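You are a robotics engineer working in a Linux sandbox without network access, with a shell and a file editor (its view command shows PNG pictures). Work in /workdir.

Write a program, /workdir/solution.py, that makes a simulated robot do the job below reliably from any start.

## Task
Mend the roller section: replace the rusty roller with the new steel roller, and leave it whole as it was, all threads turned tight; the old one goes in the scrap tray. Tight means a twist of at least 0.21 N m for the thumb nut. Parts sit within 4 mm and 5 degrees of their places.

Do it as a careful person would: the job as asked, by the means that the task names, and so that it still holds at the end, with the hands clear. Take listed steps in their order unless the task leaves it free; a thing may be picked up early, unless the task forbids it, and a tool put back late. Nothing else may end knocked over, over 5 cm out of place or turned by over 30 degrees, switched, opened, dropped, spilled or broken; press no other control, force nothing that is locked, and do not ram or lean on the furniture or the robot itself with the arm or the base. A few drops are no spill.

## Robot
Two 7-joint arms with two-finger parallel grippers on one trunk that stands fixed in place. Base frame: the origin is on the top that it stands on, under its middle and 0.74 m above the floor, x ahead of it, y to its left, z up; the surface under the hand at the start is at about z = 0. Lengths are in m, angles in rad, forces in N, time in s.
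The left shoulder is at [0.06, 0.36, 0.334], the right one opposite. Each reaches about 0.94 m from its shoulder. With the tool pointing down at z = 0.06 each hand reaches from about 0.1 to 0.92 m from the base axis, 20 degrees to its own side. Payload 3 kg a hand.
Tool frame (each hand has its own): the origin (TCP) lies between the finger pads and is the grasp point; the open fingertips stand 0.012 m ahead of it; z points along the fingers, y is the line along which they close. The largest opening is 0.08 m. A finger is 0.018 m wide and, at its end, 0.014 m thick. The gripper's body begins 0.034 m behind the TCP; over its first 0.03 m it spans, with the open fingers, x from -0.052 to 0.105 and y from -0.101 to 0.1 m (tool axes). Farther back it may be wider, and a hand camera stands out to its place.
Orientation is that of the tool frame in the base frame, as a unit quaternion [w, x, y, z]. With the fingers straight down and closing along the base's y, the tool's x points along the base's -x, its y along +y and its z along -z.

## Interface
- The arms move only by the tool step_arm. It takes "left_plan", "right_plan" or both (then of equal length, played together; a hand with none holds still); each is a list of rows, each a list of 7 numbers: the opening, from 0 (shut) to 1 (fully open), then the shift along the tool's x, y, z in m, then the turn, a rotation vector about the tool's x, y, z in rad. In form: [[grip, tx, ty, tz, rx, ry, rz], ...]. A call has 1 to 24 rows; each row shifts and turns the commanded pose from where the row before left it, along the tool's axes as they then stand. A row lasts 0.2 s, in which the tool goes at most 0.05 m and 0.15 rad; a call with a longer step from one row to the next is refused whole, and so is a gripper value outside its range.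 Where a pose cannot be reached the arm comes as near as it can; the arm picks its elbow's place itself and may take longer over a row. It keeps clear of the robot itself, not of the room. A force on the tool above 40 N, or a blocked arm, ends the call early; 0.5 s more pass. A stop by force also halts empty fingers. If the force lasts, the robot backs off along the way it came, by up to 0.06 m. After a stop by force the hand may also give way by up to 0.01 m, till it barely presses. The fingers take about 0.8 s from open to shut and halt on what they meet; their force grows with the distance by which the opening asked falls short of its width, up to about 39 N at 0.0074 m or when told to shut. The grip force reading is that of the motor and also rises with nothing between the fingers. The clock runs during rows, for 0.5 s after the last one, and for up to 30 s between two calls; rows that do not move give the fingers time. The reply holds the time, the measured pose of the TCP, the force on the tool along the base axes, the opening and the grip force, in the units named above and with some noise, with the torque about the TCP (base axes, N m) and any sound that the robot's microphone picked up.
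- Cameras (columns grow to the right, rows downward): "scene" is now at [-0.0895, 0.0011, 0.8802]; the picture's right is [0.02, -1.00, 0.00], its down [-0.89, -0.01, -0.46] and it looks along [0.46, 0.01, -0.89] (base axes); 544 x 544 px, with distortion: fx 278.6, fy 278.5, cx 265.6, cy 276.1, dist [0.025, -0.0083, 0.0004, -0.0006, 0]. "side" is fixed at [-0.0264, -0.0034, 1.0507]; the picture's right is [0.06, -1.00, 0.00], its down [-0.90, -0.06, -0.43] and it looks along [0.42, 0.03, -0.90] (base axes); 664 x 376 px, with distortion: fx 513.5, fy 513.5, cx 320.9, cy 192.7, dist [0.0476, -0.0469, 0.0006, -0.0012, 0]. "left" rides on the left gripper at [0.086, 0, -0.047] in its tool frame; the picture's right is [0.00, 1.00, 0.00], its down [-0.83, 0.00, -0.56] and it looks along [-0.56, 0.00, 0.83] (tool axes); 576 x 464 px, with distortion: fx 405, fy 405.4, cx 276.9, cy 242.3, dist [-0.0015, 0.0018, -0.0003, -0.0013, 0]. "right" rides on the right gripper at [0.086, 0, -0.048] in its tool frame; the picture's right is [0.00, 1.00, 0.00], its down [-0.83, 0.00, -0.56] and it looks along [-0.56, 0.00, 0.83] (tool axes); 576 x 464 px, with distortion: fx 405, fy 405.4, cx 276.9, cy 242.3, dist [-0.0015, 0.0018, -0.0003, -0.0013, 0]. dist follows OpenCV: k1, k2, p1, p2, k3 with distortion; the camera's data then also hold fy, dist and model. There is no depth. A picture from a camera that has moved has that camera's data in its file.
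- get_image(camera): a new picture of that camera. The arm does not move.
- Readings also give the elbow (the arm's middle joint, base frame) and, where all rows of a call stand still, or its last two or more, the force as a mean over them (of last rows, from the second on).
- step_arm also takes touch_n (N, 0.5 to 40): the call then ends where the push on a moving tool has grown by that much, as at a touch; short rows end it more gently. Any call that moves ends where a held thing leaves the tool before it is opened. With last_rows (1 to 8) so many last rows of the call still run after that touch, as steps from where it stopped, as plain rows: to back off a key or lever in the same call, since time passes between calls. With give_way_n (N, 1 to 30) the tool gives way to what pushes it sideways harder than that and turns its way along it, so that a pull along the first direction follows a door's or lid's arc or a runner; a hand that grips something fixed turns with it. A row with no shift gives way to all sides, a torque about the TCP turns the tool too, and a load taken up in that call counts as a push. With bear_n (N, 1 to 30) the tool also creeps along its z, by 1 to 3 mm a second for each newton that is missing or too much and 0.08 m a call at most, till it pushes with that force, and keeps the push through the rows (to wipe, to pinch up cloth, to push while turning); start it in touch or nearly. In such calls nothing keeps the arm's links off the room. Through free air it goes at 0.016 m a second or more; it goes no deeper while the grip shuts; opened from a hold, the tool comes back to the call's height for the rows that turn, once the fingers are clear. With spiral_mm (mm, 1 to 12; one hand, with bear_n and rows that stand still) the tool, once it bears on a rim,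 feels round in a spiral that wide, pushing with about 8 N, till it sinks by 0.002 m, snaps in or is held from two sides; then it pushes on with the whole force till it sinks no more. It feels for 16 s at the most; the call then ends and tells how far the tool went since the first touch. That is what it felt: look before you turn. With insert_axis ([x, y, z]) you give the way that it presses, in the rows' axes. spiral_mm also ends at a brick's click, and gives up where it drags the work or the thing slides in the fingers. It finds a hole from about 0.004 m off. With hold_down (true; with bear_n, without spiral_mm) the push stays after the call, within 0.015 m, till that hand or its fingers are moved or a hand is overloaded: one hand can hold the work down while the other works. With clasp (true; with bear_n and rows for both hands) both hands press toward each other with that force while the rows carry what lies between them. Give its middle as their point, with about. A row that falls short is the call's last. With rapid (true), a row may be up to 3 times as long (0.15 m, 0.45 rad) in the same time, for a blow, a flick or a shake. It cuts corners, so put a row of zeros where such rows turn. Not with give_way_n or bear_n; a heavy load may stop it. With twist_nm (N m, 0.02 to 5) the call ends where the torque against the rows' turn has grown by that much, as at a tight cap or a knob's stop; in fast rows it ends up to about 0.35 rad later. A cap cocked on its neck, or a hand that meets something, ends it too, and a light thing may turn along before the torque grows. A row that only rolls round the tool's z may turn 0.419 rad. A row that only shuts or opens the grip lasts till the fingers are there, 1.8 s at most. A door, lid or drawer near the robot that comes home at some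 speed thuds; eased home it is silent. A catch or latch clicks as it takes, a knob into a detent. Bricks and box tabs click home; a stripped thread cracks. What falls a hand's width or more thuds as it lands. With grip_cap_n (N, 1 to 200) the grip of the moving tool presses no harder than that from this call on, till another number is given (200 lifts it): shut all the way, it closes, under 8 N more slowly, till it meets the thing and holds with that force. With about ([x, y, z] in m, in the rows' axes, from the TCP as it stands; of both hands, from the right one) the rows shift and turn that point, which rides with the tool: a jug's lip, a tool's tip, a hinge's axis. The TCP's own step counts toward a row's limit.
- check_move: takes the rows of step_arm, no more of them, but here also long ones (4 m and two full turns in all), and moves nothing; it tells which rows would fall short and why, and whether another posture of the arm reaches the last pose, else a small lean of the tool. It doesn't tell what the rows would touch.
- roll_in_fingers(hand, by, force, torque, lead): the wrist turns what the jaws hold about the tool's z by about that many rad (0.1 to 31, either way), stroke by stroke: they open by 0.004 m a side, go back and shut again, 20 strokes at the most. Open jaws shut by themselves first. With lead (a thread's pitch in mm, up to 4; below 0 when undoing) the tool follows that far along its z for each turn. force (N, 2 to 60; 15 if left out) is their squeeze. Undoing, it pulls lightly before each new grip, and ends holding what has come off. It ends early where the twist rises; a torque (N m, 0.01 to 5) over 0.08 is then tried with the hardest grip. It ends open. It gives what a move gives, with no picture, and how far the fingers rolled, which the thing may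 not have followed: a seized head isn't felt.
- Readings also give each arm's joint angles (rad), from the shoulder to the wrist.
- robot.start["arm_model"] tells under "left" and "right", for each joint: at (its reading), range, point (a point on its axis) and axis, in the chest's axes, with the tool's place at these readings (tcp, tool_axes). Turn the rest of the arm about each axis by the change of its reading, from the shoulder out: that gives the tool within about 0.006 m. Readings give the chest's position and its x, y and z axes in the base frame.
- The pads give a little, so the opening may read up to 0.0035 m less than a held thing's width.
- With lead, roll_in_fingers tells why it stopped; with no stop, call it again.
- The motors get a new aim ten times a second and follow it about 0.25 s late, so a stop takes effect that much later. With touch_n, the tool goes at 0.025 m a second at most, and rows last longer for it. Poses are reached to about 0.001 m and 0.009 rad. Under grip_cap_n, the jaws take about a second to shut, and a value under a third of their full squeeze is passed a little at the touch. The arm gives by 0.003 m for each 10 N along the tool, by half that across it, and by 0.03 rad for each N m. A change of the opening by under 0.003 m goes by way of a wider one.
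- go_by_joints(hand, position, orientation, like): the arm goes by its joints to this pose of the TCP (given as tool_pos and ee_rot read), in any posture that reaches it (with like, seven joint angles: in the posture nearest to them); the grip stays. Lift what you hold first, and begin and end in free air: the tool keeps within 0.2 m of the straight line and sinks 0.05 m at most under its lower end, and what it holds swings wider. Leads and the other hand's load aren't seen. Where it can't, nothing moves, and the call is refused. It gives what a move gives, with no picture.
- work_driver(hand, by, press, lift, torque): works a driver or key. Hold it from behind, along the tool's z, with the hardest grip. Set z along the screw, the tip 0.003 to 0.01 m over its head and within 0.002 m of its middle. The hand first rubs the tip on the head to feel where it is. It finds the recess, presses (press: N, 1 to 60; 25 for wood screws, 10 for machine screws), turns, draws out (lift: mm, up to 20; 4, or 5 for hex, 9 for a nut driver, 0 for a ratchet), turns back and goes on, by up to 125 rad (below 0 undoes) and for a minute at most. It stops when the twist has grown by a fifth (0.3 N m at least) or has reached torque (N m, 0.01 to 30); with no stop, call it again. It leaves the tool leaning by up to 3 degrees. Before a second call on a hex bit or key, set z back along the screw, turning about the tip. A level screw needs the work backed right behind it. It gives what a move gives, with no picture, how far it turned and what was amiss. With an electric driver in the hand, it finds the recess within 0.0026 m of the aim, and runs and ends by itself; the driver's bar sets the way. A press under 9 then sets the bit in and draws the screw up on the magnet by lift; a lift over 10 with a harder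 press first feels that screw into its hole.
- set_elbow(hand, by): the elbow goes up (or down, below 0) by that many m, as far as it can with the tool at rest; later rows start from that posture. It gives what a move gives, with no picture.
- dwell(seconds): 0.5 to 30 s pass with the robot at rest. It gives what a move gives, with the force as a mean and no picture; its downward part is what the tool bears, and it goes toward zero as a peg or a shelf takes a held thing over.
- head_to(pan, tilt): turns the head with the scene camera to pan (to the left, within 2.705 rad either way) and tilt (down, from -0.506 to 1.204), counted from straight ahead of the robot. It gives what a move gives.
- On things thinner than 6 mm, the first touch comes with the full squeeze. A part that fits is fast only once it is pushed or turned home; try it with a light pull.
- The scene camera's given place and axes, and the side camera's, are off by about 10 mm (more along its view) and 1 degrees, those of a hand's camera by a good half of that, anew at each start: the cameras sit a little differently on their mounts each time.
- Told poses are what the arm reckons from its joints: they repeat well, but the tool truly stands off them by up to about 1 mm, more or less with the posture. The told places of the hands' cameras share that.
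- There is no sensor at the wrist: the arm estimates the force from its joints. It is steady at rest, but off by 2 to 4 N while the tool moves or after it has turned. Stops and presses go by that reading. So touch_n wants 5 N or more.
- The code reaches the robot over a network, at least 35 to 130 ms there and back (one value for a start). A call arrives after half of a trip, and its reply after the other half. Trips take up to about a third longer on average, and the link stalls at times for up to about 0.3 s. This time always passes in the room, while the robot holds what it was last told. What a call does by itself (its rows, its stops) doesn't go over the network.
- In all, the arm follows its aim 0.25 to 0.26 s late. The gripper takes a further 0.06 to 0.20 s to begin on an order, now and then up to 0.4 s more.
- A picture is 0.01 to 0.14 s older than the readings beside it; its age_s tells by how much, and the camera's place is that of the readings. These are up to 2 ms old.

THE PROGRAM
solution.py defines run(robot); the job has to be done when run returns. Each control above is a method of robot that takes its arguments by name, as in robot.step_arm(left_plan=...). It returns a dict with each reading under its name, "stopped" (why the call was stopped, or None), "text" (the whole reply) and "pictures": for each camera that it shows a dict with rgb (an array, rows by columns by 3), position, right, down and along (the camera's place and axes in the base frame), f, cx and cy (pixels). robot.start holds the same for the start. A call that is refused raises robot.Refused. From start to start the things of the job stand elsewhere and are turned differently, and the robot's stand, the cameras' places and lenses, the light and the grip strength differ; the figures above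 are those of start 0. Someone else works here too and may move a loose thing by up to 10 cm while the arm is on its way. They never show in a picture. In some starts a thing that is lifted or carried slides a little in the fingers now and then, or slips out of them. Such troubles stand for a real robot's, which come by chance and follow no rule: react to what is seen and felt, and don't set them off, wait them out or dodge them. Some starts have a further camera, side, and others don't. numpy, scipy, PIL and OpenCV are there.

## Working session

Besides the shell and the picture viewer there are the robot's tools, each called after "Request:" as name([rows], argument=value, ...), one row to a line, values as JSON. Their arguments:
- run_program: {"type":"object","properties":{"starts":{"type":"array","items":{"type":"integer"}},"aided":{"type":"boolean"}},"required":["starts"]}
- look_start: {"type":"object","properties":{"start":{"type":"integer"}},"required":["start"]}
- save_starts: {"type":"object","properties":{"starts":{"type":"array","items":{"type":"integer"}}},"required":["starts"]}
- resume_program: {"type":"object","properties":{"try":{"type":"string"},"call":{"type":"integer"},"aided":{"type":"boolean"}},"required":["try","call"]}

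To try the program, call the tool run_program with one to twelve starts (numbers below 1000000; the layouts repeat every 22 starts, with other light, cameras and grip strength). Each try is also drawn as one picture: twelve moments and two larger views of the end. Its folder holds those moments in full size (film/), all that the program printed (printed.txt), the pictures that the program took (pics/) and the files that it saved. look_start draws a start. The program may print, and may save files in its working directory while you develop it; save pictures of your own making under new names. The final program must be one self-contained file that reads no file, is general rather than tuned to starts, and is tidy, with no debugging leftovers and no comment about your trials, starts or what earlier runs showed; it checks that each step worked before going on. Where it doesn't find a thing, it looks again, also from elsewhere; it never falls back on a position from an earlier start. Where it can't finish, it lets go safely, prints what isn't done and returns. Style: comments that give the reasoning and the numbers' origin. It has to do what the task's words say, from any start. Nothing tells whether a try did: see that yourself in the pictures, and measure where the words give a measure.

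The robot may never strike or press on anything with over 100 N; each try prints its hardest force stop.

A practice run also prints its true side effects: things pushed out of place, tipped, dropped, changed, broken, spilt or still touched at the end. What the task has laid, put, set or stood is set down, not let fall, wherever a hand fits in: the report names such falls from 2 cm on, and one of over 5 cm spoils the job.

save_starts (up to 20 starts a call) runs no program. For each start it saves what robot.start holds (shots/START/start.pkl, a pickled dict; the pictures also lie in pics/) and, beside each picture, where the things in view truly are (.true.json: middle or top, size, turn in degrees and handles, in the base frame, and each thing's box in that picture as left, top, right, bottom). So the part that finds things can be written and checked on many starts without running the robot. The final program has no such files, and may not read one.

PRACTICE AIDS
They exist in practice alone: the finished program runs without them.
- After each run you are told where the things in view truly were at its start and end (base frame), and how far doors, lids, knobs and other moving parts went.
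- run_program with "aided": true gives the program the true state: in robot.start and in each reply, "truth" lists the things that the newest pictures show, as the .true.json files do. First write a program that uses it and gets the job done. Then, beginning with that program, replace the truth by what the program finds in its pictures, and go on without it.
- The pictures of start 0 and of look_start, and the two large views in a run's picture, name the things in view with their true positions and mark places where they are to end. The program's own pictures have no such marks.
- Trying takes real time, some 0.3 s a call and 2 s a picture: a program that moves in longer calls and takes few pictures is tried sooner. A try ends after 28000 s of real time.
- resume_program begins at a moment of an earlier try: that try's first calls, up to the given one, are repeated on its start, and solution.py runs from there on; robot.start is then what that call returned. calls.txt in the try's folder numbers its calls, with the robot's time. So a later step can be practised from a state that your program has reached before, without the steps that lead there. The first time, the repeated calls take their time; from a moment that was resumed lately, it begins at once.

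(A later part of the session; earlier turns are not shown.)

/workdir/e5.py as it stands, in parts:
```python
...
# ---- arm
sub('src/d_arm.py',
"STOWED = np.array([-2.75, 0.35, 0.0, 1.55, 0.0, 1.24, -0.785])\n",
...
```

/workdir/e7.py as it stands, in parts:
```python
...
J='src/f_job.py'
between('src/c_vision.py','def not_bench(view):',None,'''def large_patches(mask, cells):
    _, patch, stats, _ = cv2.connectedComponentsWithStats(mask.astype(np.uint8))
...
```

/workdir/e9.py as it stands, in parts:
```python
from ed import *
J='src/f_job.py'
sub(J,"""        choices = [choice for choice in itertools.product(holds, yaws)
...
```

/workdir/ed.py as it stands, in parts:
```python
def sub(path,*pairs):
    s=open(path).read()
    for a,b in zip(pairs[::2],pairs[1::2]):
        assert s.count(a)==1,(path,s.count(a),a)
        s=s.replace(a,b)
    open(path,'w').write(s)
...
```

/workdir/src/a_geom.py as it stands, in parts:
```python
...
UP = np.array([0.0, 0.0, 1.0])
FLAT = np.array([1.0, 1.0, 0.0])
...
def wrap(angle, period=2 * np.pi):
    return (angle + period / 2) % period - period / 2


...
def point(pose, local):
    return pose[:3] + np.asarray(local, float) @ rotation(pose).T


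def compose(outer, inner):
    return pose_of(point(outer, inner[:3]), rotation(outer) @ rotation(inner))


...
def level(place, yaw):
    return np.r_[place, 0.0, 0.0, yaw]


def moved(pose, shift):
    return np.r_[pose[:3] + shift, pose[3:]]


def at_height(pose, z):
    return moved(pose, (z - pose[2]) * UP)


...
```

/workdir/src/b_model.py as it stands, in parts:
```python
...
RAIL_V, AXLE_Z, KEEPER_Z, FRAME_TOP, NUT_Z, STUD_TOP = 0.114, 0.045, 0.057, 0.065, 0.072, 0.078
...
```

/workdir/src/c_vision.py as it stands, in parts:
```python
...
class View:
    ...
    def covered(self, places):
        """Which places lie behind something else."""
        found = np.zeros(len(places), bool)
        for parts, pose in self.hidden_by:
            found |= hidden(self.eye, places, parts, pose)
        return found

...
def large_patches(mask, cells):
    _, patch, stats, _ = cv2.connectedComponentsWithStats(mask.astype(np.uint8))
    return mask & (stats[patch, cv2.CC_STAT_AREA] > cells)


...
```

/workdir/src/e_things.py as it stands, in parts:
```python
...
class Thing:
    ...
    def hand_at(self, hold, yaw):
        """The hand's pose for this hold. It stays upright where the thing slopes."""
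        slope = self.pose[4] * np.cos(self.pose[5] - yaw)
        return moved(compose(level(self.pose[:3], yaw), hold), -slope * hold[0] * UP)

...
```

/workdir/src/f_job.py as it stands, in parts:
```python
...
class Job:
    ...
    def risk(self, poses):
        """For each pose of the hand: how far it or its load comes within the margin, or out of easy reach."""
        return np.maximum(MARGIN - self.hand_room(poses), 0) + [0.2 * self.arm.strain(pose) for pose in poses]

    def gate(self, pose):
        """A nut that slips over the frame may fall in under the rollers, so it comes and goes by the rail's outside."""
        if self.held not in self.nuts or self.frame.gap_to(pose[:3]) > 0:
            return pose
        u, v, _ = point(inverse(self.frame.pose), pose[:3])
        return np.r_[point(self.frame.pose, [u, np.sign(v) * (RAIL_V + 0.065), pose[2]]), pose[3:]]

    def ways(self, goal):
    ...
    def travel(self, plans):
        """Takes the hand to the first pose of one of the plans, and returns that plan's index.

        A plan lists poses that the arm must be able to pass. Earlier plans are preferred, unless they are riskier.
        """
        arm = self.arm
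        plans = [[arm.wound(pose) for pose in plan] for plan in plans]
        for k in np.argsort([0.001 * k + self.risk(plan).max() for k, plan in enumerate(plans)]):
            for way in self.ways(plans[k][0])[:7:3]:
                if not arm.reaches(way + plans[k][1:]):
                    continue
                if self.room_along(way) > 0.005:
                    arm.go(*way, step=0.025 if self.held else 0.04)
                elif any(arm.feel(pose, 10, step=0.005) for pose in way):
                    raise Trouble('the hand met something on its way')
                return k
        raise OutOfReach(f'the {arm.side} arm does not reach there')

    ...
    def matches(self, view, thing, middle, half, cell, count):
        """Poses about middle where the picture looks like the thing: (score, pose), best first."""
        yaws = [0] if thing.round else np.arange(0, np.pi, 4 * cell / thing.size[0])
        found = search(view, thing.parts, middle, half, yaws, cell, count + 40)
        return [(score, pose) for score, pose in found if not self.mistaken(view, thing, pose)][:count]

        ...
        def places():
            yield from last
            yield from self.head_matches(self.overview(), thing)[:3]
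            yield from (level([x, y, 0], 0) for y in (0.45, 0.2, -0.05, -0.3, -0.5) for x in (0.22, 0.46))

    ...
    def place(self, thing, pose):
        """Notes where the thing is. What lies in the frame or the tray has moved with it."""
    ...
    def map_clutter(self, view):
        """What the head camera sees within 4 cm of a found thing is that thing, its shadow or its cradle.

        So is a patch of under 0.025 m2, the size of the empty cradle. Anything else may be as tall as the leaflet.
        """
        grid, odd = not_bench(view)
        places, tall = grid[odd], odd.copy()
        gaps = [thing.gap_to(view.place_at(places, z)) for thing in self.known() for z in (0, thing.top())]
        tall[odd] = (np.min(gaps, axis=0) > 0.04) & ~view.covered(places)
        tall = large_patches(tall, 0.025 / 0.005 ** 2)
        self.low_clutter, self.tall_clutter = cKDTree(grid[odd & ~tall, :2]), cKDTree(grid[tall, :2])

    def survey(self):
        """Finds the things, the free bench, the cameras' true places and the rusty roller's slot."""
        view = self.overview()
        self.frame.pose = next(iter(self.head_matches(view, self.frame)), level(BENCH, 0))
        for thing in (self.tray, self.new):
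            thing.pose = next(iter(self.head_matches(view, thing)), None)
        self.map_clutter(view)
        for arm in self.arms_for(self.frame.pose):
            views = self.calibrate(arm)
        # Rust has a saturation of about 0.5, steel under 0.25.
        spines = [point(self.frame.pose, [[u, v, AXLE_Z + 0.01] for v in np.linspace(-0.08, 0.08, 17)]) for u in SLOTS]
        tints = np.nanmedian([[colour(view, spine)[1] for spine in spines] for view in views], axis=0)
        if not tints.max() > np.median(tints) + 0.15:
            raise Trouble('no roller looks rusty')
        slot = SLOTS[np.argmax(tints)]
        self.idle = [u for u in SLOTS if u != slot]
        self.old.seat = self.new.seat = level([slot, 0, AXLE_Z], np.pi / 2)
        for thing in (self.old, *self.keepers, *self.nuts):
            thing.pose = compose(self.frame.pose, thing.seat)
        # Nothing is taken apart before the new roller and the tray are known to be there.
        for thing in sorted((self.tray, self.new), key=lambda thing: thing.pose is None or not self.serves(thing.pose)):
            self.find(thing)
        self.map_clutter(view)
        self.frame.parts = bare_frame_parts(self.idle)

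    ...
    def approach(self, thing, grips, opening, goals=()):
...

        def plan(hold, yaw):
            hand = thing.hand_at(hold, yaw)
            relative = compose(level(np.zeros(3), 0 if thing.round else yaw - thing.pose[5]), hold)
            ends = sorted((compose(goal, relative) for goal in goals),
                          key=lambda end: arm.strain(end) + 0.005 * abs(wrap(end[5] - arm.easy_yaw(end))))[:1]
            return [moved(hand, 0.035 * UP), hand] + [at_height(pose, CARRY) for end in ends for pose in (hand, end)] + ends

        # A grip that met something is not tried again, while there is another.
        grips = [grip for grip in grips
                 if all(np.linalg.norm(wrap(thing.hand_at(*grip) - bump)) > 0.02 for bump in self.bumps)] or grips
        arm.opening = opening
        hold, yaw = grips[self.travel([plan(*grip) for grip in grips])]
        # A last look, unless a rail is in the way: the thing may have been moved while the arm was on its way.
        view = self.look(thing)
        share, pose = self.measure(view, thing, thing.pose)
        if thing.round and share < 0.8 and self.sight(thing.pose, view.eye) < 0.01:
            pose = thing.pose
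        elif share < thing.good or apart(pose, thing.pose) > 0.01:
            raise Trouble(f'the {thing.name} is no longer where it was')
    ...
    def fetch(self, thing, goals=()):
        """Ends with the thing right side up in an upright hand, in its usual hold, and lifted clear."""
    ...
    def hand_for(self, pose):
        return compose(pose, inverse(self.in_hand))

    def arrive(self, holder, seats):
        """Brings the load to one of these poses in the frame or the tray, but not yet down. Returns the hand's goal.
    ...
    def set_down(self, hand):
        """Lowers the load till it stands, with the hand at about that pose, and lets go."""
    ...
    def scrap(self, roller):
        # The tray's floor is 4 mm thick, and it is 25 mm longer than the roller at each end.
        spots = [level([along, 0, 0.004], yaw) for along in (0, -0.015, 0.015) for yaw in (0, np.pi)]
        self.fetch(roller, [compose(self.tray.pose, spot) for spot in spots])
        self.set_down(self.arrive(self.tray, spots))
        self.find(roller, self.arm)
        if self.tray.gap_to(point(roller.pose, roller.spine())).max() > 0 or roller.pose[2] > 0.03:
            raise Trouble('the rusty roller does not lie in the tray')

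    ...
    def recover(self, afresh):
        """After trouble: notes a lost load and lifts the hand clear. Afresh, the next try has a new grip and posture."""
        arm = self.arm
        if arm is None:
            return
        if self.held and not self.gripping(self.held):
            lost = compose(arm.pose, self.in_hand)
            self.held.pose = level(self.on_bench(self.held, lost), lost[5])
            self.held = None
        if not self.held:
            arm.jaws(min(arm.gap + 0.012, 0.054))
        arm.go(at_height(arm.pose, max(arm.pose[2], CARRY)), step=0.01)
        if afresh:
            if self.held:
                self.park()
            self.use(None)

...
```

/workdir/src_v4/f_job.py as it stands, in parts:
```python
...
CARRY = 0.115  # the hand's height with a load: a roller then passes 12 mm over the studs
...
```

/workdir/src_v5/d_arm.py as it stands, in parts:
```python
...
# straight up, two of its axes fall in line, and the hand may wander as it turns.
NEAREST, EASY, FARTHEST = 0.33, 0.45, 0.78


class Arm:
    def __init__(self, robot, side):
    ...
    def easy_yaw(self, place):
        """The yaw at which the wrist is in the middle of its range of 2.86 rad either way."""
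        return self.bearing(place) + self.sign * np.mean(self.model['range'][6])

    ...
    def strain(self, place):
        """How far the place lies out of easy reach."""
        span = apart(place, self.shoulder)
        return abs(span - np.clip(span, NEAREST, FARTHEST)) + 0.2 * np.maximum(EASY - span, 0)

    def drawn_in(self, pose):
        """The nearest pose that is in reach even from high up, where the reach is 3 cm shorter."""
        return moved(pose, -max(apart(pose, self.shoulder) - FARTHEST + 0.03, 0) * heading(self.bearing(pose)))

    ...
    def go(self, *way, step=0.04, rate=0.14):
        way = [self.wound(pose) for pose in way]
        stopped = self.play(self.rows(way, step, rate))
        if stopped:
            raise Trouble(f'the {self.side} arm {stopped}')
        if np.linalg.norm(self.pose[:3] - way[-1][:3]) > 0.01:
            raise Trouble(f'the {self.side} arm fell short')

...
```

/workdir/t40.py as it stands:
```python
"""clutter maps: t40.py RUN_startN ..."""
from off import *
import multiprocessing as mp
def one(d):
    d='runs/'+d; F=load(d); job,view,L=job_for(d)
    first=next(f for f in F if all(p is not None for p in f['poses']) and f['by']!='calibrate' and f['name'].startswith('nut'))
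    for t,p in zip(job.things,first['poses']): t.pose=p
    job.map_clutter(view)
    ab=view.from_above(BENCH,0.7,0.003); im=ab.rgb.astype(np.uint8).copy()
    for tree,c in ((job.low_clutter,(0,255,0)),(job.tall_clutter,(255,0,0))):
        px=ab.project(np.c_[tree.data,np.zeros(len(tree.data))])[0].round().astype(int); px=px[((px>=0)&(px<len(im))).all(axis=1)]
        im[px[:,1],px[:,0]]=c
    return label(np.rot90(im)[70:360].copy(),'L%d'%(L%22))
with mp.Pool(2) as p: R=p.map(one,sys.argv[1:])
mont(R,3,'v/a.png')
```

```bash
cd /workdir && cat ed.py && cat > e10.py <<'EOF'
from ed import *
D='src/d_arm.py'; J='src/f_job.py'; C='src/c_vision.py'
sub(D,'''NEAREST, EASY, FARTHEST = 0.33, 0.45, 0.78
''','''NEAREST, EASY, FARTHEST = 0.33, 0.45, 0.78
# The wrist is 0.21 m over the hand's point. check_move has it meet the other arm at 0.2 m from that one's shoulder.
WRIST, CROWDED = 0.21 * UP, 0.235
''','''    def drawn_in(self, pose):''','''    def retreat(self, place):
        """The shift that would take a wrist at this place clear of the other arm's shoulder."""
        away = (place[:3] - self.shoulder * [1, -1, 1]) * FLAT
        return away * max(CROWDED / np.linalg.norm(away) - 1, 0)

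    def awkward(self, pose):
        """The strain of a hand's pose. It is the wrist that counts, so leaning helps at the limits."""
        wrist = point(pose, WRIST)
        return self.strain(wrist) + np.linalg.norm(self.retreat(wrist)) + 0.05 * np.hypot(*pose[3:5])

    def effort(self, pose):
        return self.awkward(pose) + 0.005 * abs(wrap(pose[5] - self.easy_yaw(pose)))

    def drawn_in(self, pose):''')
sub(J,'''[0.2 * self.arm.strain(pose) for pose in poses]''','''[0.2 * self.arm.awkward(pose) for pose in poses]''',
'''        return np.r_[point(self.frame.pose, [u, np.sign(v) * (RAIL_V + 0.065), pose[2]]), pose[3:]]
''','''        gates = point(self.frame.pose, [[u + along, np.sign(v) * (RAIL_V + 0.065), pose[2]] for along in (0, 0.06, -0.06)])
        return min((np.r_[gate, pose[3:]] for gate in gates), key=lambda gate: np.linalg.norm(self.arm.retreat(gate)))
''',
'''        A plan lists poses that the arm must be able to pass. Earlier plans are preferred, unless they are riskier.
''','''        A plan lists poses that the arm must be able to pass. Earlier plans are preferred, unless they are riskier
        or lead to where the hand has met something before.
''',
'''        for k in np.argsort([0.001 * k + self.risk(plan).max() for k, plan in enumerate(plans)]):
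''','''        bumped = [any(np.linalg.norm(wrap(pose - bump)) < 0.02 for pose in plan for bump in self.bumps) for plan in plans]
        for k in np.argsort([0.001 * k + self.risk(plan).max() + bumped[k] for k, plan in enumerate(plans)]):
''',
'''            ends = sorted((compose(goal, relative) for goal in goals),
                          key=lambda end: arm.strain(end) + 0.005 * abs(wrap(end[5] - arm.easy_yaw(end))))[:1]
''','''            ends = sorted((compose(goal, relative) for goal in goals), key=arm.effort)[:1]
''',
'''        # A grip that met something is not tried again, while there is another.
        grips = [grip for grip in grips
                 if all(np.linalg.norm(wrap(thing.hand_at(*grip) - bump)) > 0.02 for bump in self.bumps)] or grips
''','',
'''        tall = large_patches(tall, 0.025 / 0.005 ** 2)
''','''        # A sliver, such as the rim of a shoulder, must not join a small patch to a large one.
        tall = large_patches(cv2.morphologyEx(np.uint8(tall), cv2.MORPH_OPEN, np.ones((7, 7))) > 0, 0.025 / 0.005 ** 2)
''',
'''        # Rust has a saturation of about 0.5''','''        # The frame's place is now known to 1 mm, and shows how far the head camera is off.
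        view.eye += (self.frame.pose - self.matches(view, self.frame, self.frame.pose[:3], 0.05, 0.003, 1)[0][1])[:3]
        # Rust has a saturation of about 0.5''',
'''        spots = [level([along, 0, 0.004], yaw) for along in (0, -0.015, 0.015) for yaw in (0, np.pi)]
        self.fetch(roller, [compose(self.tray.pose, spot) for spot in spots])
        self.set_down(self.arrive(self.tray, spots))
''','''        # The hand may lean to get there. At a pitch of 0.1 rad, the roller's middle is 1 cm up when its end touches.
        spots = [np.r_[along, 0, 0.004, roll, pitch, yaw] for along, roll, pitch, yaw
                 in itertools.product((0, -0.012, 0.012), (0, 0.12, -0.12, 0.25, -0.25), (0, 0.1, -0.1), (0, np.pi))]
        self.fetch(roller, [compose(self.tray.pose, spot) for spot in spots])
        spots.sort(key=lambda spot: self.arm.effort(self.hand_for(compose(self.tray.pose, spot))) + 0.3 * abs(spot[0]))
        self.set_down(self.arrive(self.tray, spots[:30]))
''',
'''        arm.go(at_height(arm.pose, max(arm.pose[2], CARRY)), step=0.01)
        if afresh:''','''        arm.go(moved(at_height(arm.pose, max(arm.pose[2], CARRY)), arm.retreat(arm.pose)), step=0.01)
        if afresh:''')
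EOF
python3 e10.py && ./mk.sh dbg.py && export OMP_NUM_THREADS=1 && sed -i 's/^    job.map_clutter(view)$/    job.map_clutter(view); view.eye += (job.frame.pose - job.matches(view, job.frame, job.frame.pose[:3], 0.05, 0.003, 1)[0][1])[:3]; job.map_clutter(view)/' t40.py && python3 t40.py $(cd runs; ls -d 039_start*)
```

```text
def sub(path,*pairs):
    s=open(path).read()
    for a,b in zip(pairs[::2],pairs[1::2]):
        assert s.count(a)==1,(path,s.count(a),a)
        s=s.replace(a,b)
    open(path,'w').write(s)
def between(path,a,b,new):
    s=open(path).read(); i=s.index(a); j=s.index(b,i+1) if b else len(s)
    open(path,'w').write(s[:i]+new+s[j:])
1684 solution.py
```

View /workdir/v/a.png

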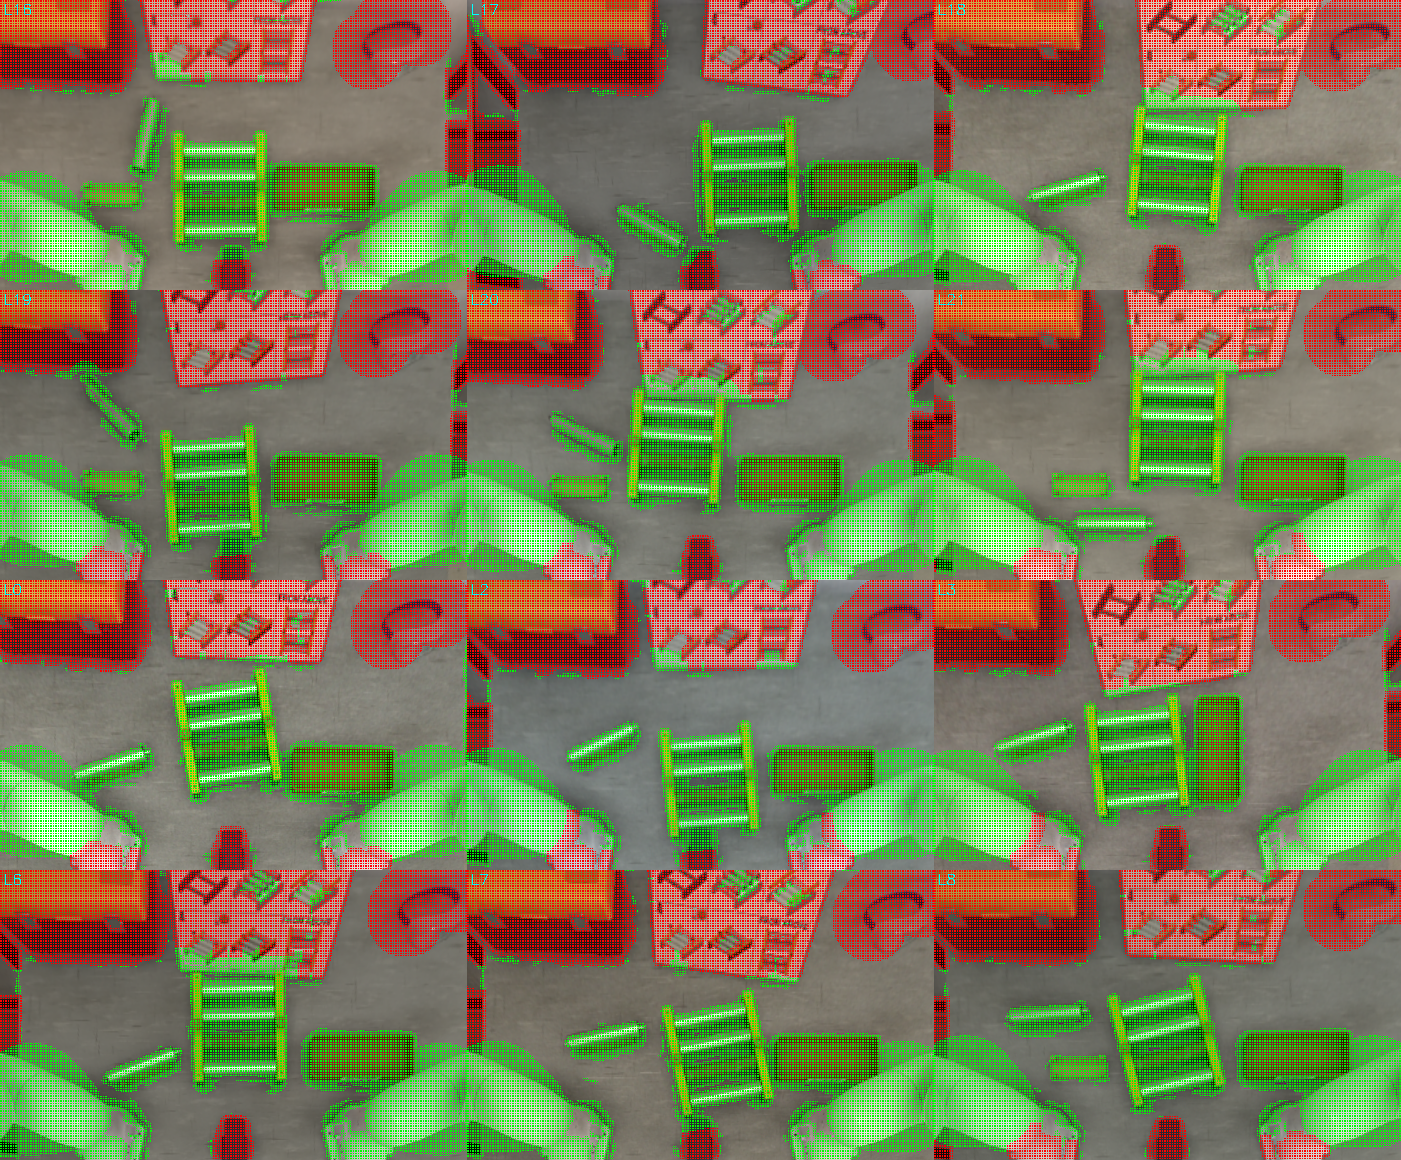

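```bash
cd /workdir && cat > e10.py <<'EOF'
from ed import *
D='src/d_arm.py'; J='src/f_job.py'; C='src/c_vision.py'
sub(J,'''        # A sliver, such as the rim of a shoulder, must not join a small patch to a large one.
        tall = large_patches(cv2.morphologyEx(np.uint8(tall), cv2.MORPH_OPEN, np.ones((7, 7))) > 0, 0.025 / 0.005 ** 2)
''','''        tall = large_patches(tall, 0.025 / 0.005 ** 2)
''','''        tall[odd] = (np.min(gaps, axis=0) > 0.04) & ~view.covered(places)
''','''        # The shoulders hide some bench. Their rims must not join a small patch to the arms' feet.
        gaps.append(cKDTree(places[view.covered(places)]).query(places)[0] + 0.015)
        tall[odd] = np.min(gaps, axis=0) > 0.04
''')
EOF
python3 e10.py && ./mk.sh dbg.py && export OMP_NUM_THREADS=1 && python3 t40.py $(cd runs; ls -d 039_start*)
```

```text
1685 solution.py
```

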